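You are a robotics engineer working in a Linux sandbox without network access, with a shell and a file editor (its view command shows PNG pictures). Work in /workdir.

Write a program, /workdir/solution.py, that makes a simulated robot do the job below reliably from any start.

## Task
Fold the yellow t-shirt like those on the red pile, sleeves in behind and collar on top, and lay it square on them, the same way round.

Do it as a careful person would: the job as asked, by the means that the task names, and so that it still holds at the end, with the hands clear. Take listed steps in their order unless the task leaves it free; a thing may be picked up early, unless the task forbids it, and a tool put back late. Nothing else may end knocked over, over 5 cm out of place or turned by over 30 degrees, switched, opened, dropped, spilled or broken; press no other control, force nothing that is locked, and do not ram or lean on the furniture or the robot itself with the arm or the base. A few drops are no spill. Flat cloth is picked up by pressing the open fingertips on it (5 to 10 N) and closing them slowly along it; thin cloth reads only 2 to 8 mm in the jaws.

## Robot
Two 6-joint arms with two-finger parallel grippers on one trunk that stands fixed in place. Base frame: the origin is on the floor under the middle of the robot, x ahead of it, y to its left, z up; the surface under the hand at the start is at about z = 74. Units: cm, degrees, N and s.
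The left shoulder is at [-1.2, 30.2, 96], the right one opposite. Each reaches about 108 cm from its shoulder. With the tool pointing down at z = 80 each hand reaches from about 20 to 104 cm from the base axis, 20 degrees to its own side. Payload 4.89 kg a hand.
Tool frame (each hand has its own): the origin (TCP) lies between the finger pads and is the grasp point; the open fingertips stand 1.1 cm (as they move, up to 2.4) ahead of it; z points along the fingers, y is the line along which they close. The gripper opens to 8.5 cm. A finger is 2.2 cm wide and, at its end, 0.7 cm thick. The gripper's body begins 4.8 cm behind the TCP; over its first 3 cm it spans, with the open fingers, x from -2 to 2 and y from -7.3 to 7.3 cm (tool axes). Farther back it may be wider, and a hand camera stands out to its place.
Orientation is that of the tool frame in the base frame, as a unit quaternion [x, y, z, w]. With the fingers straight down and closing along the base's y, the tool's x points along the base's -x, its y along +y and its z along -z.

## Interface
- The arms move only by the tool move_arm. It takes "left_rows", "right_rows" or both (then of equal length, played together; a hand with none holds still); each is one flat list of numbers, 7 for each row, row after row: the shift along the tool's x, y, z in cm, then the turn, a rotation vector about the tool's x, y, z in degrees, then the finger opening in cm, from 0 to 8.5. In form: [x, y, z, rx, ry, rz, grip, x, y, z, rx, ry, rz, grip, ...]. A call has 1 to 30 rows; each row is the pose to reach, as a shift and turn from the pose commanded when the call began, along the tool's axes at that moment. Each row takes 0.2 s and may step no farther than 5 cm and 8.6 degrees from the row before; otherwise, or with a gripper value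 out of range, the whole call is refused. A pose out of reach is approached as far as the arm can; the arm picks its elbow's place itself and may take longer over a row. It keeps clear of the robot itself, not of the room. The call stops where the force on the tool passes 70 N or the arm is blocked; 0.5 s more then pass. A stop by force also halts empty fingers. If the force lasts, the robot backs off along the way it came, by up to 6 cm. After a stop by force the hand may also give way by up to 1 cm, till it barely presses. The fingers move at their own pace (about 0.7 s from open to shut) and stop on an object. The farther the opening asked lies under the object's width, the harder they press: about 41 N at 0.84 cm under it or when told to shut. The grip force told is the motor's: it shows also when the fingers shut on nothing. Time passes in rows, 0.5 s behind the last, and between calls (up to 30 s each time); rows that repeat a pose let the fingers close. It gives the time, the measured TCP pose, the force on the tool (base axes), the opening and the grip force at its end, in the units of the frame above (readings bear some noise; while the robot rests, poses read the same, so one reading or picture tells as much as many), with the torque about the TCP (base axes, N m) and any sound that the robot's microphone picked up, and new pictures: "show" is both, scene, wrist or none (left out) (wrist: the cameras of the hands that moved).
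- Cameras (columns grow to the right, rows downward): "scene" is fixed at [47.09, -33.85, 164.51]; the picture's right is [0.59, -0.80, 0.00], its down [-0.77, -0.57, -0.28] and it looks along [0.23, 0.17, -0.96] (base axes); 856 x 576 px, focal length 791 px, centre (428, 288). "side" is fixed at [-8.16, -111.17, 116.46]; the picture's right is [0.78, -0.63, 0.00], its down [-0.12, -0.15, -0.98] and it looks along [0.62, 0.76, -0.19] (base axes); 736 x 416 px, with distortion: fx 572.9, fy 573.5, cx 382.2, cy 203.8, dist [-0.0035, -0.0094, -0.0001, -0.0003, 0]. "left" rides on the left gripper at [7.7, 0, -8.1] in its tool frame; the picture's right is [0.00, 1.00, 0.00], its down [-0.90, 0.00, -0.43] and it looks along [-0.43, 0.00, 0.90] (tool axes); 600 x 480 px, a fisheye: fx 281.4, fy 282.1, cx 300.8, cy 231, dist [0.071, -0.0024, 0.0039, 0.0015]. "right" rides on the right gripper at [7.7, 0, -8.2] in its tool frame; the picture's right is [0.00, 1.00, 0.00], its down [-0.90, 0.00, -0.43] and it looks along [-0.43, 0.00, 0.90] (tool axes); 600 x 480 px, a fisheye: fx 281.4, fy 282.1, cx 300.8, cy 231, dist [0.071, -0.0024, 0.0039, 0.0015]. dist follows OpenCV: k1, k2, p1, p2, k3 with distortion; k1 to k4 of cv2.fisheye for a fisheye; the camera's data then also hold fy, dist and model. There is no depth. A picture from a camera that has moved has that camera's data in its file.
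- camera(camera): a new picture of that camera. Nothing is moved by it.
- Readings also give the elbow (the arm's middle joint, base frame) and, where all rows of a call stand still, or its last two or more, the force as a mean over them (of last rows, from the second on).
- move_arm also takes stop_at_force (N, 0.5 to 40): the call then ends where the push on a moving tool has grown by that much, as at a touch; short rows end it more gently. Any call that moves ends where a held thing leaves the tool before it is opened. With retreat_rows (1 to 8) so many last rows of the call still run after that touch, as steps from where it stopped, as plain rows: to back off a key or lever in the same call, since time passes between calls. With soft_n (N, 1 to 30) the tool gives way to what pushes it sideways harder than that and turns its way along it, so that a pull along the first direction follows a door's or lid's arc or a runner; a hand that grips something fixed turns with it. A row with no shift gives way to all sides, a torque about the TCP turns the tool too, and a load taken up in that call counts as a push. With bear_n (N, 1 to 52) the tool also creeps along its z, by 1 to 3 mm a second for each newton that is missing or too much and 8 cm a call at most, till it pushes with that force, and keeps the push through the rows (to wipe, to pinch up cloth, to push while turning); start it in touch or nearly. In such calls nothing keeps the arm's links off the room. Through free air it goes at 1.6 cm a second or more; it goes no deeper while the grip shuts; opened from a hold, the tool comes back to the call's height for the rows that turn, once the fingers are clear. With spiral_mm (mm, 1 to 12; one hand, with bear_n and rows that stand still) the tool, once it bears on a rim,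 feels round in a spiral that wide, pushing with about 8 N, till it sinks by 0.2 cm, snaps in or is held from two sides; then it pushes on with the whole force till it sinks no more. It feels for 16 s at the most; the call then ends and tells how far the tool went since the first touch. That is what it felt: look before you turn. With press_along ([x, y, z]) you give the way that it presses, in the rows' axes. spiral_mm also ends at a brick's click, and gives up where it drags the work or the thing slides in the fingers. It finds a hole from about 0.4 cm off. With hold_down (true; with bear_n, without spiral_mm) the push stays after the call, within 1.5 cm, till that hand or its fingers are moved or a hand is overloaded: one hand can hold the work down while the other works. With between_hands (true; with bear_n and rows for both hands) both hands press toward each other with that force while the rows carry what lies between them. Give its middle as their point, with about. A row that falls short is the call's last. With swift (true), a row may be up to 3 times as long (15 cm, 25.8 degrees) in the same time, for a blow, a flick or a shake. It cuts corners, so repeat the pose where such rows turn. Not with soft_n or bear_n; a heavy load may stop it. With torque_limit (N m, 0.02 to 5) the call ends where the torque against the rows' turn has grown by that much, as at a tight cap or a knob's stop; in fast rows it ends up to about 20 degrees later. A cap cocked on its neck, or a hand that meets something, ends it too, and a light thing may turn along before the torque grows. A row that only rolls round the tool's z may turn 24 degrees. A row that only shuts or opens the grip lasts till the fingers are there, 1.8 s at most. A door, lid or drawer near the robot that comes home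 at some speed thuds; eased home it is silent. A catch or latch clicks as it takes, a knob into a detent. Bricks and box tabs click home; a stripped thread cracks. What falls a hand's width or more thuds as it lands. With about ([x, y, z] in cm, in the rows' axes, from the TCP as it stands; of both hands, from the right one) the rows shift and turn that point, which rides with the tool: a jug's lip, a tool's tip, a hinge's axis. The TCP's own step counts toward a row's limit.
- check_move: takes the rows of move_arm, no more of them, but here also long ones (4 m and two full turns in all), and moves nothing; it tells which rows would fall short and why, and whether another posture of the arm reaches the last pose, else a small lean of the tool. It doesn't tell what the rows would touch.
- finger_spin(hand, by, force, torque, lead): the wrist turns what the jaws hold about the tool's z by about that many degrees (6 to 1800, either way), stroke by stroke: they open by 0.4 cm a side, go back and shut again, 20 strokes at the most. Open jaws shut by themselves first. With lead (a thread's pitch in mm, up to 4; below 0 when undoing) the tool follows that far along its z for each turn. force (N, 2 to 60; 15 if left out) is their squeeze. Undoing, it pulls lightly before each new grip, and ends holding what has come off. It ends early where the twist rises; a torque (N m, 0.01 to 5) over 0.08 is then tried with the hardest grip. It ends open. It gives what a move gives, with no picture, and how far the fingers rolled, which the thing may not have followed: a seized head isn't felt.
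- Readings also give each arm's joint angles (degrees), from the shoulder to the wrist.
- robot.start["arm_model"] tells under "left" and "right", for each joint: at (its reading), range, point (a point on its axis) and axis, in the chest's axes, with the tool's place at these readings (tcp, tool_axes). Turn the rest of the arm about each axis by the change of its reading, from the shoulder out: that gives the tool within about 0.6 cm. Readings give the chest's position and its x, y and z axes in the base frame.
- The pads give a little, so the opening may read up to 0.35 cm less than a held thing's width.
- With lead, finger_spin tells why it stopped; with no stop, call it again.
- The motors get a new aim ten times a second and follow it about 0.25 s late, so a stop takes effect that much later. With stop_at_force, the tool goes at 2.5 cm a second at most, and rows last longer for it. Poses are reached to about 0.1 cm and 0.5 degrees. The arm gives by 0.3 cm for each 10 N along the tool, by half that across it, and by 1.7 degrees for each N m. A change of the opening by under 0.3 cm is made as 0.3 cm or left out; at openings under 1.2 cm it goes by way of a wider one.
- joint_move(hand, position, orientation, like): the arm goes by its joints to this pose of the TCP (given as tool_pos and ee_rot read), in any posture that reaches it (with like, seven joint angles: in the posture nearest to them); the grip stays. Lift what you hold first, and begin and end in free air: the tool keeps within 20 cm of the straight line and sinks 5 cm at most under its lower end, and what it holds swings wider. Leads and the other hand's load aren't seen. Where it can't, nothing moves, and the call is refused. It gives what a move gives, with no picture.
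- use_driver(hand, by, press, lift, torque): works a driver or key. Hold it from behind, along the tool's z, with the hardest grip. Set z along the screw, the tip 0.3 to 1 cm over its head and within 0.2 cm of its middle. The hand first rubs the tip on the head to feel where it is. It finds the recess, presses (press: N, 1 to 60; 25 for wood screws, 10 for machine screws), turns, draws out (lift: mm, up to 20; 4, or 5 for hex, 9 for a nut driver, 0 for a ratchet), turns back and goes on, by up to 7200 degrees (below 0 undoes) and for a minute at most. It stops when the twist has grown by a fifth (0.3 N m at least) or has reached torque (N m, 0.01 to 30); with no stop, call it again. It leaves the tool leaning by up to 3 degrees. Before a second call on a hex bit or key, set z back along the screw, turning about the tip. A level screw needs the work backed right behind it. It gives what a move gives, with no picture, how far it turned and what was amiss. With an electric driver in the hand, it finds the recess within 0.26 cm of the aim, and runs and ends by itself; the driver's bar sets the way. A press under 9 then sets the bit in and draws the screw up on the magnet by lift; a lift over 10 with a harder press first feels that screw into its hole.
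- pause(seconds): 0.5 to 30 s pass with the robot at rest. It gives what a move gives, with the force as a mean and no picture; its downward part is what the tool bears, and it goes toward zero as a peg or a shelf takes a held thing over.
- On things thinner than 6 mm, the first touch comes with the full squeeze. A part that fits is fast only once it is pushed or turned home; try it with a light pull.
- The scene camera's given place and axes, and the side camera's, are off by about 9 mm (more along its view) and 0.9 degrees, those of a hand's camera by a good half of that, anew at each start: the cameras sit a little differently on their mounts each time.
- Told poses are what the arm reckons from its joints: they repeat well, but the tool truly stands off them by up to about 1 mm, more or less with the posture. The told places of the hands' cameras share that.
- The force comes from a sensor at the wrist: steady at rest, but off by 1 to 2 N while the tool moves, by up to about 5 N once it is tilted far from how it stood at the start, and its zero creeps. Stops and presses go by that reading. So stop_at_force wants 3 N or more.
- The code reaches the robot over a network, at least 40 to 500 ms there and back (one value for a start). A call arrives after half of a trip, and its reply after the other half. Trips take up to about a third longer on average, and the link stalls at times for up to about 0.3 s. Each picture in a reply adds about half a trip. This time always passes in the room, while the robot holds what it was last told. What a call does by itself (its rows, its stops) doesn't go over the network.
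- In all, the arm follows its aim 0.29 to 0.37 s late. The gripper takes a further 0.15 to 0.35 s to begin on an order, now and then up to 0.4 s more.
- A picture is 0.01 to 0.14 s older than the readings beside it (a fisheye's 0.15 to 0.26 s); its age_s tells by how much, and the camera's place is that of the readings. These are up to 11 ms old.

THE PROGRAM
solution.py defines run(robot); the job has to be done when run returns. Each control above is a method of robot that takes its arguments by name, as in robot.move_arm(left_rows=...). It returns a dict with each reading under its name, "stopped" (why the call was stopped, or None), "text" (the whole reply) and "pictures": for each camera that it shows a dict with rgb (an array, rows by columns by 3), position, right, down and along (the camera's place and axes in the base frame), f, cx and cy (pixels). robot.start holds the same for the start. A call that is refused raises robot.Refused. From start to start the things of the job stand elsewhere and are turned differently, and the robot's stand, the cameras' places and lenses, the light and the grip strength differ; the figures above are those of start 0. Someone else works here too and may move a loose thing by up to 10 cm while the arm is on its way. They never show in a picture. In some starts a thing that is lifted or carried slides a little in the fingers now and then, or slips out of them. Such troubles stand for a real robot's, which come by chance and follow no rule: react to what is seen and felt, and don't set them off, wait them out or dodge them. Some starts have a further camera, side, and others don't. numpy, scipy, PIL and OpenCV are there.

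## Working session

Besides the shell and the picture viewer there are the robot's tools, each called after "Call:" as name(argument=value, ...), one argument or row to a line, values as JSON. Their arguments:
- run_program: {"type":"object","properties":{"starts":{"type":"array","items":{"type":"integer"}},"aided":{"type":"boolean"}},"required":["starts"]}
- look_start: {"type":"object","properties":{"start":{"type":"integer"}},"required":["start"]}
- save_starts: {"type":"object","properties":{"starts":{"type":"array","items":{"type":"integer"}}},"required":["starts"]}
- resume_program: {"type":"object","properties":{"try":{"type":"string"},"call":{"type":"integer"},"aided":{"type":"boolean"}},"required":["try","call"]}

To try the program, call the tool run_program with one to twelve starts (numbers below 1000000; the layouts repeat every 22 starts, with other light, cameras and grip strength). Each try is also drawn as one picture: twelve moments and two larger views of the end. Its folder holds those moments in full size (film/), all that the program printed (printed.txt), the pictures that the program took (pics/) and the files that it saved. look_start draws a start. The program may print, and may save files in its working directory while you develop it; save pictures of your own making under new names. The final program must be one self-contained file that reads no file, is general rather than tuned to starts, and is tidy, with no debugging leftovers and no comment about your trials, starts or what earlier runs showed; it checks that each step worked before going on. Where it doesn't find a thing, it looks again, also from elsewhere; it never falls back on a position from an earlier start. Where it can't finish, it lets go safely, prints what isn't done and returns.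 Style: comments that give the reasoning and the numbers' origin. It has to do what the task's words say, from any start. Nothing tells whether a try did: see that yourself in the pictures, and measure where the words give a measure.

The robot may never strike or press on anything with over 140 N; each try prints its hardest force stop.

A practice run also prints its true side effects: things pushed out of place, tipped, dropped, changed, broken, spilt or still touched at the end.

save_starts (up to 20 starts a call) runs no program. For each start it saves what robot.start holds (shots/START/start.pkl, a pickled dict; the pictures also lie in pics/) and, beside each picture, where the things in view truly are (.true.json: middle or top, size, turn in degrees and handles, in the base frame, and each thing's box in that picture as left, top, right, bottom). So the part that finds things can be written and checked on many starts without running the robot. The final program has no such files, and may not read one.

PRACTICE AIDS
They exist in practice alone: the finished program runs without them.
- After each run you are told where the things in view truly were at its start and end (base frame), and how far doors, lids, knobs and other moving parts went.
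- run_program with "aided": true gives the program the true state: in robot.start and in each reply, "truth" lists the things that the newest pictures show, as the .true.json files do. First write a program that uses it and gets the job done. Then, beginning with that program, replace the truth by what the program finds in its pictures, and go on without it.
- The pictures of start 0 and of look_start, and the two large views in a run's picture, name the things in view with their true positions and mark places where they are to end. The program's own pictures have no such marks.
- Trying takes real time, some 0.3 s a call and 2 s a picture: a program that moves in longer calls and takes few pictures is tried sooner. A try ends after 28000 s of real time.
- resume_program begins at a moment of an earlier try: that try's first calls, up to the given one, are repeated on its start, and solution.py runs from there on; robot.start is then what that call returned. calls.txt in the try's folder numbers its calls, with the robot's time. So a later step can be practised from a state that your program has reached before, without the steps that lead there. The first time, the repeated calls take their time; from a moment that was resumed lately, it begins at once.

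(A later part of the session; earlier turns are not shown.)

```bash
cd /workdir; cat src/f_fold.py
```

```text
# ---------------------------------------------------------------- folding and stacking

class Folder(Spreader):
    """Folds the sides in and the hem up, then turns the packet over on to the pile."""

    OVERHANG = 6.2   # of the fold, past the table's edge; held any deeper, the packet narrows at the shoulders
    NIP = 3.0        # a fold bears little weight, and a smaller pleat leaves less of a lump
    NEAT = 2.5       # the task's allowance in size and place
    axis = heading(90)   # from the hem to the collar, as last seen

    def half_widths(self):
        """At the hem and at the cuff. The strip is to widen upward, since a packet that hangs from its fold
        narrows at the shoulders, and its wings flop over if the fold is wider than 21 cm."""
        return {"left": self.pile.width / 2 - 1.0, "right": self.pile.width / 2 - 0.45}

    def fold_right(self):
        layout = self.spread()
        # Drawn 8 cm from the wall, the other side can be pinched with upright hands.
        room = self.pile.beyond(layout.place(np.linspace(Layout.HEM, Layout.HALF[5], 12))).min()
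        self.fold_side(layout, 1, self.half_widths(), np.clip(room - 3, 2, 8))

    def fold_left(self):
        layout = Layout(self.look(), (-1,))
        halves = self.half_widths()
        right = {"left": layout.edge(1, 4), "right": layout.edge(1, Layout.CUFF[1])}
        log("layout", layout.origin, angle_of(layout.axis), layout.misfits, layout.sleeves, right, halves)  # DEV
        error = right["right"] - halves["right"]
        if layout.misfits[-1] > 2.8 or layout.sleeves[-1] < 20 or abs(error) > 3.2:
            raise Spoilt("the first side isn't folded straight")
        # Half of the first fold's error goes into the width, and half into the collar's place.
        # The outer sleeve draws its shoulder in when the packet hangs, so this side is left wider.
        extra = {"left": 0.0, "right": error / 2 + 1.1}
        self.fold_side(layout, -1, {h: 2 * halves[h] - right[h] + extra[h] for h in halves})

    def fold_side(self, layout, side, halves, draw=0.0):
        """Carry the hem corner and the cuff over the fold's line in low arcs, after drawing them outward."""
        spots = self.pinch_side(layout, side, self.NIP)
        (hem, hem_front), (cuff, cuff_front) = spots.values()
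        out, steps = -side * left_of(layout.axis), []
        if draw > 0:
            def drawn(hem, share, z):
                """Raised cloth sags, and so draws the shirt by a quarter of its height more."""
                return self.poses(left=(hem + out * (share * draw - z / 4), z, hem_front),
                                  right=(cuff + out * (share * draw - z / 8 - 1.3), z / 2 + 5.2, cuff_front))

            # Wherever a rumple had left the hem corner, it goes where the pattern has it.
            proper = layout.place(Layout.HEM + Layout.INSIDE)
            steps = [drawn(hem, 0, 4), drawn((hem + proper) / 2, 0.6, 6), drawn(proper, 1, 1.5), drawn(proper, 1, 1.5)]
            spots["left"] = proper, hem_front
            halves = dict(halves, left=halves["left"] - 1.3)   # the hem stretches, and follows less far
        # The pinch gathers a little of the way, and more so on the sleeve. Jaws that close along
        # the fold make the cloth go round a finger's width too.
        taken = {"left": 0.4, "right": 0.9 + 2 * FINGER * abs(cuff_front @ out) ** 1.5}
        # With a radius under 2.2 cm the hem's narrow flap wouldn't turn over.
        radius = {h: max(2.2, (xy - layout.origin) @ out - halves[h] - taken[h]) for h, (xy, _) in spots.items()}
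        # Mirrored in a line that slants outward, the cuff lands higher up; but the side seam must stay slack.
        rise = {"left": 0.0, "right": np.clip(34.8 - (cuff - spots["left"][0]) @ layout.axis, -3, 1)}
        log("fold", spots, radius, rise, draw)  # DEV

        def swung(a):
            return self.poses(**{h: (xy + out * (draw - radius[h] * (1 - math.cos(a))) + layout.axis * rise[h] * math.sin(a / 2),
                                     min(0.9 * radius[h] + 0.5, 7) * math.sin(a) + 1.3 * a / math.pi, front)
                                 for h, (xy, front) in spots.items()})

        steps += [swung(a) for a in np.radians(range(60 if steps else 30, 181, 30))]
        self.run(self.go(**through(*steps), speed=18, ease=2))
        # The hem's narrow flap needs a push to stay over; at the cuff, one would drag the sleeve and the shoulder in.
        self.release("left", "right", left=at(-3.5 * out, 3.0))

    def fold_half(self):
        """Draw the strip toward the robot by its hem, and fold that up over the table's edge."""
        view = self.look()
        strip = Box(view.outline(view.shirt()), heading(90))
        axis = self.axis = strip.axis
        log("strip", strip.centre, angle_of(axis), strip.width, strip.length, strip.beyond(strip.ring).max(), strip.beyond(strip.ring).min())  # DEV
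        show(view, [], [strip.corners()])  # DEV
        # The jaws will hold the packet 6 cm from its fold. Much wider than the pile there, its wings would flop over.
        shoulders, held = (strip.width_at(down) - self.pile.width for down in (8, self.pile.length - 6))
        log("widths", shoulders, held)  # DEV
        if (not -self.NEAT - 0.4 < held < 1.4 or abs(shoulders) > self.NEAT + 0.3
                or abs(strip.length - Layout.COLLAR[1]) > 4 or strip.beyond(strip.ring).max() > 3 or axis[1] < 0.93):
            raise Spoilt("the sides aren't folded to the pile's width")
        spots = {}
        for hand, side in (("left", -1), ("right", 1)):
            inward = side * left_of(axis)
            corner = strip.ring[np.argmax(strip.ring @ (-inward - axis))]
            hem = (strip.ring[abs((strip.ring - corner) @ inward - 1.7) < 1.1] @ axis).min()
            # The near finger lands on the hem's very edge, as a stub left hanging would curl under.
            spots[hand] = (corner + 1.7 * inward + (hem - corner @ axis + self.PINCH / 2 + 0.1) * axis, inward)
        self.pinch(**spots)
        collar, length = strip.point(0, 1), self.pile.length + 0.9
        # Where the collar has to stop, and where the fold then comes to lie.
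        stop = collar - axis * (collar[1] / axis[1] - length + self.OVERHANG)
        fold = stop - length * axis
        # From the fold to each pinch, less what the pinch gathers and the fold's roundness.
        flap = {h: (collar - xy) @ axis - length - 3.1 for h, (xy, _) in spots.items()}
        log("half", spots, stop, flap)  # DEV

        def both(share, extra, z):
            return self.poses(**{h: (xy + axis * ((fold - xy) @ axis + share * flap[h] + extra), z, front)
                                 for h, (xy, front) in spots.items()})

        # The hem is drawn high, or the strip's own weight would pull it off the table.
        # From 20 cm up it sags in a chain's curve that is 10 cm longer than it is wide.
        start = (spots["left"][0] - fold) @ axis
        self.run(self.go(**through(both(0, start - 2, 6), both(0, start - 9, 14), both(-1, 6.6, 20)), speed=18, ease=3))
        self.run(self.go(**through(both(0, -3, 23), both(0.35, 0, 21.5), both(0.7, 0, 14), both(0.92, 0, 7), both(1, 0, 2.8)),
                         speed=20, ease=2))
        self.release("left", "right", **dict.fromkeys(spots, at(4.5 * axis, 2.0)))

    def jaws(self, xy, z, axis, tilt, front):
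        """The right hand leaning along an axis with one finger above the other; less, if the arm has no room."""
        def leaned(t):
            return self.arms["right"].pose(at(xy, z) - TIP * leaning(t, axis), leaning(t, axis), front)

        return self.first_with_room("right", map(leaned, np.arange(tilt, -30, -2)))

    def stack(self):
        """Clamp the packet's overhanging fold, hang it, turn it round, and lay it on the pile collar first."""
        self.run(self.go(left=self.pose("left", (30, -48), 34), right=self.pose("right", (45, 15), 30), grip=OPEN, ease=2))
        self.measure_pile(self.pile.centre)
        spot, axis, hang = self.find_clamp()
        side = left_of(axis)
        # The overhang droops 4 cm. The open lower fingertip, 2.5 cm behind and 3.7 cm under the shut ones' place,
        # passes beneath it to 0.9 cm from the table, and swings it up and out.
        before, *scoop = (self.jaws(spot + x * axis, z, axis, 73, side) for x, z in ((-7, -2), (1.1, -0.9), (0, 2.7)))
        self.run(self.go(right=[self.jaws(spot - 12 * axis, 20, axis, 35, side), before], ease=2)
                 .go(right=scoop[0], speed=12).wait(1).go(right=scoop[1], speed=10).wait(1))
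        self.run(self.rig.plan().grip(right=0.0), look=True)
        if not self.holds("right"):
            self.run(self.go(right=before, grip=OPEN))
            raise Trouble("the jaws missed the packet")
        # Lifted with a leaning hand, the packet's wings would fall forward into pleats. So the hand swings
        # past upright while the far half still lies flat. Ways and heights are shares of the hanging length.
        lift = ((0.06, 0.3, 45), (0.24, 0.5, 12), (0.55, 0.68, -25), (0.85, 0.88, -15), (0.95, 1.0, 0), (0.95, 1.3, 0))
        self.run(self.go(right=[self.jaws(spot + x * hang * axis, z * hang, axis, tilt, side) for x, z, tilt in lift],
                         speed=14, ease=2))
        self.lay_on_pile(hang)

    def proper_hang(self):
        """From the jaws to the collar, if all is as planned; the packet is folded to the pile's full length, rims included."""
        return self.pile.length + 1.2 - self.OVERHANG

    def find_clamp(self):
        """Where the fingertips go on the packet, its direction, and the length that will hang from them."""
        self.look_at((26, 10), 36)
        view = self.view("right", (30, 10), (34, 26), 1.5, 8.0)
        if view.area(view.shirt()) < 200:
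            raise Spoilt("the packet is no longer at the table's edge")
        packet = Box(view.outline(view.shirt()), self.axis)
        # The strip showed its direction better. More than 5 degrees aslant, the arm would meet the robot's body.
        axis = heading(np.clip((2 * angle_of(self.axis) + angle_of(packet.axis)) / 3, 85, 95))
        edge = near_edge(view, packet.centre[0])
        # Shut this far in, the jaws hold the sleeves too; from a shallow hold the hanging packet rolls up.
        spot = packet.centre + axis * (edge + 0.5 - packet.centre[1]) / axis[1]
        # Both wings are to be equally long, as one of over 10.9 cm flops forward.
        across, along = ((packet.ring - spot) @ sides_of(axis)).T
        across = across[abs(along - 1.5) < 2]
        spot -= left_of(axis) * (across.min() + across.max()) / 2
        depth, hang = (spot - packet.point(0, -1)) @ axis, (packet.point(0, 1) - spot) @ axis
        log("packet", packet.centre, angle_of(axis), packet.width, packet.length, packet.beyond(packet.ring).max(), "edge", edge, depth, hang)  # DEV
        show(view, [spot], [packet.corners()])  # DEV
        if abs(packet.width - self.pile.width) > self.NEAT + 0.7 or abs(hang - self.proper_hang()) > 2 or depth < 2:
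            raise Spoilt("the packet isn't folded to the pile's size")
        return spot, axis, hang

    def lay_on_pile(self, hang):
        pile, top = self.pile, self.pile_top

        def above(run, z, tilt):
            """`run` is the way from the pile's collar end toward the robot."""
            return self.jaws(pile.point(0, 1) - pile.axis * run, top + z, pile.axis, tilt, -left_of(pile.axis))

        # The packet's lower end hangs 2.5 cm nearer the robot than the fingers.
        hover = above(-2.6, hang + 4, 0)
        halfway = self.pose("right", (self.tips("right")[:2] + hover[:2]) / 2, top + hang + 5)
        self.run(self.go(right=[halfway, hover], ease=6).wait(2), look=True)
        if self.follow_pile():
            self.run(self.go(right=above(-2.6, hang + 4, 0), ease=6).wait(1))
        # The collar touches down before the hand leans, or the shoulders would curl under. A nearly taut arc
        # then leaves no crease. Leaning by over 50 degrees would bring the knuckles down on the pile.
        arc = ((-0.09, 0.97, 0), (0.15, 0.9, 15), (0.38, 0.78, 35), (0.62, 0.6, 48), (0.85, 0.36, 50))
        # A short packet stretches as it hangs, so the end is only half set by its own length.
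        # Set any lower than the packet is thick, the fingers get caught in it.
        end = np.array([(hang + self.proper_hang()) / 2 + 0.6, 3.0])
        path = [above(run * hang, z * hang, tilt) for run, z, tilt in arc] + [above(*end, 50)]
        self.run(self.go(right=path, speed=14, ease=2))
        # The fold rests on the lower finger, and would follow it aside. So it is drawn out a little steeper than it points.
        tilt = tilt_of(path[-1])
        self.run(self.rig.plan().grip(right=4.0).wait(1).go(right=above(*end + 11 * heading(101 - tilt), tilt), speed=15))

    def inspect(self):
        self.look_at(self.pile.centre + (0, 3), self.pile_top + 26)
        view = self.view("right", self.pile.centre, 24, self.pile_top + 1.2, 10.0)
        if view.area(view.shirt()) < 100:
            raise Spoilt("the shirt isn't on the pile")
        found = faults(view, self.pile, self.NEAT)
        if found:
            too_late = self.rig.time() > self.DEADLINE - 200
            raise (Lost if too_late else Spoilt)("the shirt is on the pile, but not neat, for " + " and ".join(found))

    def do_job(self):
        """Each step first looks whether the one before it worked; after a mishap it is tried again."""
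        steps = [self.survey, self.fold_right, self.fold_left, self.fold_half, self.stack, self.inspect]
        done = 0
        for attempt in range(20):
            try:
                if attempt and done:
                    self.let_go()
                for step in steps[done:]:
                    step()
                    done += 1
                return
            except Lost:
                raise
            except Exception as trouble:   # also a refused move, or an outline that no shape can be fitted to
                print("trying again:", trouble)
                log("TROUBLE", trouble, "" if isinstance(trouble, Trouble) else __import__("traceback").format_exc())  # DEV
                if isinstance(trouble, Spoilt) or any(map(self.holds, self.arms)):
                    done = min(done, 1)
        raise Lost("too many steps went wrong")


def run(robot):
    folder = Folder(robot)
    try:
        folder.do_job()
        print("The yellow shirt lies folded on the pile.")
    except Lost as reason:
        print("Not done: the yellow shirt doesn't lie neatly folded on the pile, as", reason)
        if any(map(folder.holds, folder.arms)):
            try:
                folder.let_go()
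            except (Trouble, robot.Refused) as trouble:
                print("Letting go of the shirt failed too:", trouble)
```

```bash
cd /workdir; cat t34.py; echo ------; cat t30.py; echo ------; cat t24.py; echo -----; cat ed1.py; echo ----; cat exp_twice.py exp_once.py exp_full.py; echo; cat devhooks.py; cat lg.sh
```

```text
from t30 import *
from scipy.spatial.distance import cdist
import dev
dev.note=lambda *a:None; dev.log=lambda *a:None
def gap(f,l,r):
    d=cdist(f.arms['left'].bones(l),f.arms['right'].bones(r)); i,j=np.unravel_index(d.argmin(),d.shape); return round(d.min(),1),(i%6,i//6),(j%6,j//6)
def P(f,h,tip,fingers): fingers=unit(fingers); return np.r_[np.array(tip)-TIP*fingers,fingers,0]
if __name__=='__main__':
  # elbow check
  f,z=mk('068_start210'); print(f.rig.right.bones(f.rig.pose('right'))[4],(np.array(f.rig.robot.start['right_elbow'])-z['o'])@z['f'],f.rig.left.bones(f.rig.pose('left'))[4],(np.array(f.rig.robot.start['left_elbow'])-z['o'])@z['f'])
  for R,lt,ltcp,rt,rtcp in (('068_start210',(55.7,12.3,44.1),(55,10.6,45.5),(65.5,44.7,54.2),(65.6,44.4,56.6)),('068_start213',(56,12.1,43.9),(55.4,10.3,45.5),(65.7,44.6,54),(65.7,44.4,56.4)),('068_start217',(22.8,4.7,8.6),(22.8,4.4,10.9),(12.3,36.1,8.9),(12.3,34.6,10.8))):
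    f,z=mk(R); l=P(f,'left',lt,np.subtract(lt,ltcp)); r=P(f,'right',rt,np.subtract(rt,rtcp)); print('blocked',R,gap(f,l,r))
  for R in sorted(glob.glob('runs/06[1678]_*')+glob.glob('runs/05[123]_*')):
    R=R[5:]
    try: f,z=mk(R)
    except Exception: continue
    L=open(f'runs/{R}/log.txt').read().split('\n'); o=[]
    n=lambda s:[float(x) for x in re.findall(r'-?\d+\.?\d*(?:e-?\d+)?',s.replace('np.float64',''))]
    for l in L:
        if l.startswith('shift'):
            w=f.LAYING+n(l)[:3]; s=f.poses(left=(w[1,0,:2],w[1,0,2]),right=(w[1,1,:2],w[1,1,2],heading(95))); hi=gap(f,s['left'],s['right'])
            s=f.poses(left=(w[-1,0,:2],w[-1,0,2]),right=(w[-1,1,:2],w[-1,1,2],heading(95))); lo=gap(f,s['left'],s['right'])
            if not o: o+=['hi',hi[0],'lo',lo[0]]
        if l.startswith('fold'):
            v=n(l); g=[]
            for zz in (10,3,0):
                s=f.poses(True,left=(np.array(v[0:2]),zz,np.array(v[2:4])),right=(np.array(v[4:6]),zz,np.array(v[6:8]))); g.append(gap(f,s['left'],s['right']))
            o+=['fold',*[x[0] for x in g]]
            if v[0]<30: o+=[g[0][1:]]
    print(R,*o)
------
from fake import *
import re,sys
runs={}
for d in sorted(glob.glob('runs/*/state.pkl')):
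    R=d.split('/')[1]; s=int(R.split('start')[1])
    z=pickle.load(open(d,'rb'))
    if z['pile']: runs[s%22]=R
def mk(R):
    s=int(R.split('start')[1]); r=Fake(s%22); f=Folder(r); r.rig=f.rig
    z=pickle.load(open(f'runs/{R}/state.pkl','rb')); f.rig.set_frame(z['o'],z['f']); f.pile_top=z['top']
    f.pile=Box.__new__(Box); f.pile.__dict__.update(z['pile']); return f,z
def tilt(p): return math.degrees(math.acos(min(1,-p[5])))
if __name__=='__main__':
  for L in sorted(runs):
    f,z=mk(runs[L])
    def step(hem,cuff): return f.poses(left=(hem[:2],hem[2]),right=(cuff[:2],cuff[2],heading(95)))
    for shift in np.outer(np.arange(0, 10, 0.5), (1, -0.35, 0)):
        last = step(*f.LAYING[-1] + shift)["right"]
        if f.room("right", last) >= 0 and last[5] < -0.76: break
    ways=f.LAYING+shift
    sa=f.pile.beyond(ways[-1, 1, :2] + np.array([(46.7, -2.5), (46.5, 3)]))
    xy=ways[-1,1,:2]+(-0.7,-0.7); fr=f.front_for('right',xy,heading(90),False); p=f.pose('right',xy,0,fr,level=True)
    l=[step(*w)['left'] for w in ways[:3]]
    print(L,runs[L],'R',f.rig.right.base,'pile',f.pile.centre,round(angle_of(f.pile.axis)),'shift',shift[0],sa,'pinch',round(angle_of(fr)),round(tilt(p)),round(f.room('right',p),1),'left',[(round(tilt(x)),round(f.room('left',x),1)) for x in l])
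------
from t17 import *
import dev
seen={}
for R in sorted(os.listdir('runs')):
    if not os.path.exists(f'runs/{R}/state.pkl'): continue
    n=int(R.split('start')[1])%22
    try:
        z=pickle.load(open(f'runs/{R}/state.pkl','rb'))
        if z['pile'] and 'width' in z['pile']: seen[n]=R
    except Exception as e: pass
dev.note=lambda *a:None
for n,R in sorted(seen.items()):
    r=Fake(n); f=Folder(r); r.rig=f.rig
    z=pickle.load(open(f'runs/{R}/state.pkl','rb')); f.rig.set_frame(z['o'],z['f']); f.pile_top=z['top']
    f.pile=Box.__new__(Box); f.pile.__dict__.update(z['pile'])
    print(n,R,f.rig.right.base.round(1),end=' ')
    dev.log=lambda *a:print(*a,end=' ')
    f.rig.grip={'left':0,'right':0}
    f.release=lambda *a:None
    try:
        f.run(f.go(**f.poses(left=((30,8),1),right=((40,42),1))))
        f.lay_out()
        print('tilt',round(math.degrees(math.acos(-f.rig.pose('right')[5]))),f.tips('right').round(1))
    except Exception as e: print('EXC',e)
-----
import re
def sub(f,a,b):
    s=open(f).read(); assert s.count(a)==1,(f,a,s.count(a)); open(f,'w').write(s.replace(a,b))
def between(f,a,b,new):
    s=open(f).read(); i=s.index(a); j=s.index(b,i) if b else len(s); open(f,'w').write(s[:i]+new+s[j:])
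----
Hands.DEADLINE=560
Hands.DEADLINE=262

import os, time, re, pickle
_F=[]; _init=Hands.__init__
def _i(self,robot): _init(self,robot); _F.append(self)
Hands.__init__=_i
_t0=time.time(); _log=open('log.txt','a'); _n=[0]
np.set_printoptions(precision=1,suppress=True,linewidth=200)
START=int((re.search(r'start(\d+)',os.getcwd()) or [0,0])[1])
Rig.force=lambda self,hand: np.array(self.now[hand + '_ft_force']) @ self.frame
def log(*a): print(*a,file=_log,flush=True)
def note(rig,stopped,plan):
    o=['t%.1f rt%d rows%d'%(rig.now['time_s'],time.time()-_t0,sum(len(l['left']) for l in plan.legs))]
    for h in rig.arms:
        z=rig.axes(h)[:,2]
        o+=[h[0],rig.tcp(h)+TIP*z,'tilt%d roll%d w%.2f'%(math.degrees(math.acos(min(1,-z[2]))),rig.pose(h)[6],rig.width(h)),'F',rig.force(h)]
    log(*o,stopped or '')
    for h in plan.used:
        if norm(plan.state[h][:3]-rig.tcp(h))>1: log('   SHORT',h,plan.state[h][:3],rig.tcp(h),' | '.join(l for l in rig.now['text'].split('\n') if not re.match(r'(time_s|left_|right_|chest|truth)',l))[:400])
    extra=[l for l in rig.now['text'].split('\n') if not re.match(r'(time_s|left|right|chest|truth)',l)]
    if extra and not stopped: log('   TEXT',' | '.join(extra)[:300])
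    for t in rig.now.get('truth') or []:
        if 'yellow' in t['name']: log('   truth',*((np.array(t['own_corners']+[t['neck']])-rig.origin)@rig.frame),t['lies_open'],t['top_z'])
    if _F and rig.origin[2]:
        np.savez('frame.npz',o=rig.origin,f=rig.frame)
        f=_F[0]; pickle.dump(dict(o=rig.origin,f=rig.frame,shift=rig.camera_shift,top=f.pile_top,pile=f.pile and f.pile.__dict__),open('state.pkl','wb'))
def show(view,marks=(),lines=()):
    im=view.rgb.copy(); im[~view.seen]=im[~view.seen]//2
    for x in range(-10,110,10):
        for y in range(-10,70,10): cv2.circle(im,tuple(view.cells((x,y)).astype(int)),1,(255,255,255),-1)
    for m in marks: cv2.circle(im,tuple(view.cells(m).astype(int)),3,(255,0,255),1)
    for l in lines: cv2.polylines(im,[view.cells(l).astype(np.int32)],True,(0,0,255),1)
    _n[0]+=1; cv2.imwrite('top%02d.png'%_n[0],im[::-1,:,::-1])

def resumed(robot,run):
    f=Folder(robot); z=pickle.load(open(f'/workdir/runs/{run}/state.pkl','rb')); f.rig.set_frame(z['o'],z['f']); f.rig.camera_shift=z['shift']; f.pile_top=z['top']
    f.pile=Box.__new__(Box); f.pile.__dict__.update(z['pile']); return f
RUN=int((re.search(r'/(\d+)_',os.getcwd()) or [0,0])[1])
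# compact log: lg.sh RUN [from-line-regex]
sed -E -e 's/ rt[0-9]+ rows[0-9]+//' -e 's/F \[[^]]*\]//g' -e 's/np.float64//g' -e 's/array//g' -e 's/([0-9]\.[0-9])[0-9]{3,}/\1/g' -e 's/ +/ /g' -e 's/\[ /[/g' -e 's/tilt/t/g' -e 's/roll/r/g' runs/$1/log.txt | grep -v "${3:- truth}" | cut -c1-${2:-170}
```

```bash
cd /workdir; cat src/b_shapes.py; ls runs | tail -30; diff old/src_067/e_spread.py src/e_spread.py
```

```text
# ---------------------------------------------------------------- shapes

def find_table(picture, height):
    """The table's corner next to the shirt, and the direction along its near edge (base frame).

    The top is greener than the floor and the wall; both edges are found as
    the straight lines over which that steps up most.
    """
    view = TopView(picture, picture.place[:2] - 90, picture.place[:2] + 90, height, 2.0)
    shirt, pile = view.shirt(), view.pile()
    if view.area(shirt) < 60 or view.area(pile) < 100:
        return None
    middle = view.grid[shirt].mean(0)
    plain = view.seen & ~ndimage.binary_dilation(shirt | pile, iterations=3)
    green = np.clip(-0.75 * view.redness - 0.25 * view.blueness, -0.12, 0.02)
    offsets = np.arange(-55, 0, 0.5)

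    def edge(inward, span):
        points = middle + offsets[:, None, None] * inward + span[None, :, None] * left_of(inward)
        values, valid = view.sample(green, points), view.sample(plain, points) > 0.99
        steps = np.where(valid[6:] & valid[:-6], values[6:] - values[:-6], 0).mean(1)
        steps = ndimage.gaussian_filter1d(steps, 2)
        return steps.max(), offsets[3 + steps.argmax()]

    ahead = angle_of(middle)
    _, angle = max((edge(heading(a), np.arange(-70, 15))[0], a) for a in ahead + np.arange(-60, 30, 1.0))
    inward = heading(angle)
    along = -left_of(inward)
    near_step, near = edge(inward, np.arange(-40, 15))
    end_step, end = edge(along, np.arange(near + 3, near + 45))
    if min(near_step, end_step) < 0.012:
        return None
    return middle + near * inward + end * along, along


def near_edge(view, x):
    """The table's near edge beside x, looked for within 2.5 cm of where the working frame has it."""
    green = np.clip(-0.75 * view.redness - 0.25 * view.blueness, -0.12, 0.02)
    plain = view.seen & ~ndimage.binary_dilation(view.shirt(), iterations=int(view.scale))
    ys = np.arange(-3, 3, 0.1)
    points = np.dstack(np.meshgrid(x + np.arange(-20, 20.0), ys))
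    values, valid = view.sample(green, points), view.sample(plain, points) > 0.99
    steps = np.where(valid[10:] & valid[:-10], values[10:] - values[:-10], 0).mean(1)
    return ys[5 + ndimage.gaussian_filter1d(steps, 3).argmax()]


def spaced(polygon, step):
    """Evenly spaced points round a closed polygon."""
    ring = np.vstack([polygon, polygon[:1]])
    run = np.r_[0, np.cumsum(np.linalg.norm(np.diff(ring, axis=0), axis=1))]
    return np.column_stack([np.interp(np.arange(0, run[-1], step), run, ring[:, k]) for k in (0, 1)])


class Tip:
    """A corner of an outline: its place, the way it points, and how far it turns (degrees)."""

    def __init__(self, place, out, turn):
        self.place, self.out, self.turn = place, out, turn
        self.depth = 0.0   # how far under the hands it hung, where that is known


def find_tips(ring, least=35):
    """Corners, judged over 3 cm of the outline to each side."""
    count = int(3.0 / TopView.STEP)
    before, after = ring - np.roll(ring, count, 0), np.roll(ring, -count, 0) - ring
    turn = np.degrees(np.arctan2(before[:, 0] * after[:, 1] - before[:, 1] * after[:, 0], (before * after).sum(1)))
    peaks = (turn == ndimage.maximum_filter1d(turn, 2 * count + 1, mode="wrap")) & (turn > least)
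    return [Tip(ring[i], unit(unit(before[i]) - unit(after[i])), turn[i]) for i in np.flatnonzero(peaks)]


def triangulate(first, second, point):
    """Where a tip truly is that the first picture shows over a point of the table: where both agree."""
    patch = np.dstack([*np.meshgrid(*[np.linspace(-0.7, 0.7, 15)] * 2), np.zeros((15, 15))])
    logs = [np.log(cv2.GaussianBlur(p.rgb.astype(np.float32), (0, 0), 1.0) + 2) for p in (first, second)]
    bluenesses = [image[..., 2] - image[..., 1] for image in logs]

    def mismatch(place):
        a, b = (cv2.remap(image, p.pixels(place + patch).astype(np.float32), None, cv2.INTER_LINEAR)
                for image, p in zip(bluenesses, (first, second)))
        return (a - b).var()

    ray = (first.place - at(point, 0)) / first.place[2]
    return min((at(point, 0) + z * ray for z in np.arange(-1.0, 9.0, 0.1)), key=mismatch)


class Layout:
    """The shirt's pattern fitted to its outline, lying open with the collar away from the robot.

    Its own coordinates are x to the right of the middle line and y up from the
    hem. Only the named sides (-1 left, 1 right) are fitted; the other is folded in.
    """

    # Half of the outline, from the middle of the hem round to the neck, measured on the flat shirt.
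    HALF = np.array([(0, 0), (16, 0), (17.3, 28.5), (19.8, 28.5), (25.6, 35.7), (14.8, 43.5), (6.4, 46), (5.3, 47.2), (0, 45.8)])
    HEM, ARMPIT, CUFF, COLLAR = HALF[[1, 2, 4, 7]]
    INSIDE = np.array([-1.2, 1.7])   # from the hem corner to where both fingers have cloth under them

    def __init__(self, view, sides=(-1, 1)):
        mask = view.shirt()
        ring = view.outline(mask)
        pattern = spaced(np.vstack([self.HALF, self.HALF[-2:0:-1] * (-1, 1)]), 0.5)
        pattern = pattern[np.any([side * pattern[:, 0] > -self.COLLAR[0] for side in sides], axis=0)]
        body = abs(pattern[:, 0]) <= self.ARMPIT[0]
        # Sleeves lie as they fall, while the collar has to end in the middle.
        trust = np.where(body, np.where(pattern[:, 1] > self.HALF[-1, 1] - 0.5, 5.0, 1.0), 0.1)
        tree = cKDTree(ring)
        self.axis, self.origin = heading(90), ring.mean(0) - pattern.mean(0)
        for reach in np.geomspace(8, 1, 60):
            gaps, nearest = tree.query(self.place(pattern))
            weights = trust / (1 + (gaps / reach) ** 2)   # a rumpled stretch shouldn't pull the fit
            a, b = (np.average(p, 0, weights) for p in (pattern, ring[nearest]))
            m = (pattern - a).T @ ((ring[nearest] - b) * weights[:, None])
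            self.axis = left_of(unit([m[0, 0] + m[1, 1], m[0, 1] - m[1, 0]]))
            self.origin = b - sides_of(self.axis) @ a
        self.ring = (ring - self.origin) @ sides_of(self.axis)
        self.area = view.area(mask)
        top = pattern[:, 1] > self.HALF[5, 1]
        self.top_misfit = np.percentile(gaps[top], 92)
        self.misfits = {side: np.percentile(gaps[body & ~top & (side * pattern[:, 0] > 0)], 92) for side in sides}
        self.sleeves = {side: self.edge(side, self.CUFF[1], 8) for side in sides}
        # A sleeve that is 2.5 cm short has its cuff turned under, which is as bad as a rumple of 2 cm.
        self.flaws = {side: max(self.misfits[side], 0.8 * (self.CUFF[0] - self.sleeves[side])) for side in sides}
        # The print, which is on the front, covers about 40 cm2.
        self.face_up = view.area(mask & ~view.yellow()) > 10

    def place(self, points):
        return self.origin + np.asarray(points) @ sides_of(self.axis).T

    def edge(self, side, y, span=1.5):
        """How far the outline reaches to one side, about the height y."""
        return (side * self.ring[abs(self.ring[:, 1] - y) < span, 0]).max(initial=0.0)

    def holds(self, side):
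        """Where to pinch a side: just inside its hem corner and its cuff's outer corner."""
        low, high = (self.ring[(self.ring[:, 1] > self.ARMPIT[1] / 2) == upper] for upper in (False, True))
        hem = low[np.argmax(low @ (side, -1))] + self.INSIDE * (side, 1)
        cuff = high[np.argmax(high @ (side, 0.15))] + (-1.4 * side, -0.2)
        return {"left": hem, "right": cuff}


class Box:
    """A rectangle fitted to an outline's four sides; `axis` points along its length, to the collar."""

    def __init__(self, ring, axis):
        for _ in range(3):
            local = ring @ sides_of(axis)
            low, high = np.percentile(local, [3, 97], axis=0)
            local -= (low + high) / 2
            # Corners are rounded, so each side is judged by its middle 70 %.
            inner = abs(local) < 0.35 * (high - low)
            flanks = [np.polyfit(*local[(side * local[:, 0] > 0) & inner[:, 1]].T[::-1], 1) for side in (-1, 1)]
            # The fold's edge is nearly straight; the collar's end is taken at the collar's points.
            ends = np.median(local[(local[:, 1] < 0) & inner[:, 0], 1]), np.percentile(local[inner[:, 0], 1], 95)
            self.centre = sides_of(axis) @ ((low + high) / 2 + ((flanks[0][1] + flanks[1][1]) / 2, sum(ends) / 2))
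            self.width, self.length = flanks[1][1] - flanks[0][1], ends[1] - ends[0]
            axis = unit(sides_of(axis) @ ((flanks[0][0] + flanks[1][0]) / 2, 1))
        self.axis, self.ring = axis, ring

    def point(self, across, along):
        """A place in the box, given in halves of its width and length."""
        return self.centre + sides_of(self.axis) @ (across * self.width / 2, along * self.length / 2)

    def corners(self):
        return np.array([self.point(*c) for c in ((-1, -1), (1, -1), (1, 1), (-1, 1))])

    def extent(self):
        """The outline's width and length over all its bulges."""
        return np.ptp(self.ring @ sides_of(self.axis), axis=0)

    def width_at(self, down):
        """The outline's width so far from the collar's end."""
        local = (self.ring - self.point(0, 1)) @ sides_of(self.axis)
        return np.ptp(local[abs(local[:, 1] + down) < 1, 0])

    def beyond(self, points):
        """How far points lie outside the box (below 0: inside)."""
        return (abs((points - self.centre) @ sides_of(self.axis)) - (self.width / 2, self.length / 2)).max(-1)

    def follow(self, view):
        """Shift and turn the box to where it holds most red and least bare table; hidden parts don't count."""
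        evidence = view.red().astype(np.float32) - view.bare()
        cells = np.arange(-17 * view.scale, 17 * view.scale + 1) / view.scale
        around, axis = self.centre + np.dstack(np.meshgrid(cells, cells)), self.axis
        fits = []
        for turn in sorted(range(-30, 31, 3), key=abs):
            self.axis = heading(angle_of(axis) + turn)
            score = cv2.filter2D(evidence, -1, (self.beyond(around) < 0).astype(np.float32), borderType=cv2.BORDER_CONSTANT)
            if turn == 0:
                # A move must win by a strip 1.2 cm wide, which is more than this oblique view errs by.
                fits.append((view.sample(score, self.centre[None])[0] + 1.2 * self.length * view.scale ** 2, self.centre, axis))
            fits.append((score.max(), view.peak(score), self.axis))
        log("follow", np.array([fits[0][0], max(f[0] for f in fits[1:])]) / view.scale ** 2, max(fits[1:], key=lambda fit: fit[0])[1] - self.centre)  # DEV
        _, self.centre, self.axis = max(fits, key=lambda fit: fit[0])


def collar_end(view, mask):
    """The direction from a folded shirt's middle to its collar, whose seams show as fine dark lines."""
    centre, _, turn = cv2.minAreaRect(view.outline(mask).astype(np.float32))
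    light = np.log(cv2.GaussianBlur(view.rgb[..., 0].astype(np.float32), (0, 0), 0.12 * view.scale) + 2)
    seams = cv2.morphologyEx(light, cv2.MORPH_BLACKHAT, disc(0.7 * view.scale))
    inner = view.depth(mask) > 1.6

    def score(way):
        patch = inner & (np.linalg.norm(view.grid - centre - 9 * way, axis=2) < 6)
        return np.mean(seams[patch] ** 2) if patch.any() else 0.0

    return max((heading(turn + a) for a in (0, 90, 180, 270)), key=score)


def collar_offset(view, mask, box):
    """How far the collar lies beside a folded shirt's middle: its seam is an arc of 5 to 7 cm radius."""
    seams = cv2.morphologyEx(cv2.GaussianBlur(view.light(), (0, 0), 0.1 * view.scale), cv2.MORPH_BLACKHAT, disc(0.5 * view.scale))
    # Capped and rooted, a seam that is seen all along outscores one deep crease.
    seams = np.sqrt(ndimage.gaussian_filter(np.minimum(seams, 0.25) * (view.depth(mask) > 0.5), 0.2 * view.scale))
    angles = np.radians(np.arange(-60, 61, 5))
    arc = np.c_[np.sin(angles), 1 - np.cos(angles)]
    xs, ys, radii = np.meshgrid(np.arange(-6, 6.1, 0.25), np.arange(-7.5, -3.9, 0.25), (5, 6, 7))
    arcs = np.stack([xs, ys], -1)[..., None, :] + radii[..., None, None] * arc
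    return xs.ravel()[view.sample(seams, box.point(0, 1) + arcs @ sides_of(box.axis).T).mean(-1).argmax()]


def faults(view, pile, allowance):
    """What keeps the shirt on the pile from being neat, given the allowance in size and place."""
    # Closing by 1 cm takes in the print's letters, which reach the fold's edge.
    mask = ndimage.binary_fill_holes(closed(view.shirt(), view.scale))
    shirt = Box(view.outline(mask), pile.axis)
    edges = np.array([pile.beyond(shirt.point(*side)) for side in ((-1, 0), (1, 0), (0, -1), (0, 1))])
    whole = view.outline(largest(mask | opened(view.red(), 0.3 * view.scale)))
    tint = view.redness - np.median(view.redness[mask])
    # Away from the print, the rim and the collar, brightness changes by 30 % a cm only at a crease.
    plain = (view.depth(view.yellow() & (abs(tint) < 0.12)) > 0.7) & (view.depth(mask) > 1.5)
    plain &= np.linalg.norm(view.grid - shirt.point(0, 1), axis=2) > 7.5
    creases = plain & (ndimage.gaussian_gradient_magnitude(view.light(), 0.25 * view.scale) * view.scale > 0.3)
    measures = {
        "its size": (max(abs(shirt.width - pile.width), abs(shirt.length - pile.length)), allowance),
        # Seen from above, the pile's rounded edges hide about 0.5 cm of its full extent.
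        "its extent": ((shirt.extent() - pile.extent()).max(), allowance + 0.5),
        "its edges": (abs(edges).max(), allowance),
        # Corners reach farther than sides; the red is looked at too, in case the pile has moved.
        "its place": (max(pile.beyond(shirt.ring).max(), shirt.beyond(whole).max()), allowance + 0.5),
        "a part that sticks out": (shirt.beyond(shirt.ring).max(), 0.6 * allowance + 0.15),
        # The shoulders' slope alone takes 2.5 cm off the far corners.
        "its corners": (cKDTree(shirt.ring).query(shirt.corners())[0].max(), allowance + 1.3),
        "creases": (view.area(creases), 5 * allowance),
        # Of the print's 40 cm2, up to 15 go round the fold.
        "a hidden front": (40 - view.area(mask & (tint > 0.3)), 19),
        "its collar": (abs(collar_offset(view, mask, shirt)), allowance + 0.6),
    }
    show(view, [], [pile.corners(), shirt.corners()])  # DEV
    log("final", edges, shirt.width - pile.width, shirt.length - pile.length, angle_of(shirt.axis) - angle_of(pile.axis), collar_offset(view, mask, shirt))  # DEV
    print("final", edges, round(shirt.width - pile.width, 1), round(shirt.length - pile.length, 1), {k: round(float(v[0]), 1) for k, v in measures.items()})  # DEV
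    return [name for name, (value, limit) in measures.items() if value > limit]
061_start168
061_start174
062_start165
063_start165
064_start165
065_start165
066_start176
066_start177
066_start181
066_start183
066_start184
066_start186
066_start189
066_start197
067_start198
067_start200
067_start203
067_start206
067_start209
067_start211
067_start212
067_start219
068_start207
068_start210
068_start213
068_start217
068_start218
068_start225
068_start234
068_start256
25c25
<         side = None
---
>         by_wall = 0
38,39c38,39
<             # shirt over; by the wall the hands must lean and pinch less neatly, so that isn't done twice running.
<             costs = {s: layout.flaws[s] + 1.5 * (layout.face_up != (s == 1)) + 2.5 * (s == side == -1) for s in sides}
---
>             # shirt over; by the wall the hands must lean and pinch less neatly, so that costs more each time running.
>             costs = {s: layout.flaws[s] + 1.5 * (layout.face_up != (s == 1)) + 2.5 * by_wall * (s == -1) for s in sides}
41a42
>             by_wall = by_wall + 1 if side == -1 else 0
56c57
<         return 0.5 < hem[1] < 17 and 29 < norm(cuff - hem) < 41
---
>         return 0.5 < hem[1] < 17 and 29 < norm(cuff - hem) < 41 and all(self.side_spots(layout, side).values())
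58,60c59,61
<     def pinch_side(self, layout, side, opening=Hands.PINCH):
<         spots = {h: layout.place(spot) for h, spot in layout.holds(side).items()}
<         spots["left"] += layout.axis * max(0.0, 1.8 - spots["left"][1])   # the fingers must land on the table
---
>     def side_spots(self, layout, side):
>         hem, cuff = layout.place(list(layout.holds(side).values()))
>         hem += layout.axis * max(0.0, 1.8 - hem[1])   # the fingers must land on the table
62,67c63,84
<         for hand, xy in spots.items():
<             # Close to the pile the right jaws close along its edge: the other way they are only a finger wide.
<             gap = self.pile.beyond(xy)
<             wish, clear = (inward, 2 * FINGER) if hand == "right" and gap < self.CLEAR else (layout.axis, self.CLEAR)
<             xy = xy + inward * max(0.0, clear - gap)
<             spots[hand] = xy, self.front_for(hand, xy, wish, either=False)
---
>         ways, fronts = [inward], [layout.axis]
>         if side == 1:
>             # Close to the pile the pinch may also move up the sleeve, and the jaws may close
>             # along one of the pile's edges: that way they are only a finger wide.
>             ways += [unit(inward + layout.axis / 2)]
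>             fronts += [edge * np.sign(edge @ (layout.axis + inward)) for edge in sides_of(self.pile.axis).T[::-1]]
>         return {"left": self.outermost_spot("left", hem, ways[:1], fronts[:1]),
>                 "right": self.outermost_spot("right", cuff, ways, fronts)}
> 
>     def outermost_spot(self, hand, edge, ways, fronts, most=8.0):
>         """A place and a front for a pinch, as little inward as the pile and the arm's reach allow; or None."""
>         for inset, way, wish in itertools.product(np.arange(0, most, 0.5), ways, fronts):
>             xy = edge + inset * way
>             front = self.front_for(hand, xy, wish, either=False)
>             if self.can_pinch(hand, xy, front):
>                 return xy, front
>         return None
> 
>     def pinch_side(self, layout, side, opening=Hands.PINCH):
>         spots = self.side_spots(layout, side)
>         if not all(spots.values()):
>             raise Spoilt("a corner of the shirt is out of reach")
122c139
<                 if t.place[0] > 7 and t.place[1] > 2 and self.pile.beyond(t.place) > self.CLEAR]
---
>                 if t.place[0] > 7 and t.place[1] > 2 and self.pile.beyond(t.place) > self.SPAN + 1]
151,153c168,170
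<             spot = tip.place - 1.1 * tip.out
<             if self.pile.beyond(spot) > self.CLEAR:
<                 self.pinch(right=(spot, self.front_for("right", spot, front, either=False)))
---
>             spot = self.outermost_spot("right", tip.place - 1.1 * tip.out, [-tip.out], [front], 2.5)
>             if spot:
>                 self.pinch(right=spot)
230c247
<             if self.room("right", last) >= 0 and last[5] < -0.76:
---
>             if self.room("right", last) >= 0 and tilt_of(last) < 40.5:
236c253
<             ways[3:, 0] += (4.2, 1.3, 0)
---
>             ways[2:, 0] += (4.2, 1.3, 0)
```

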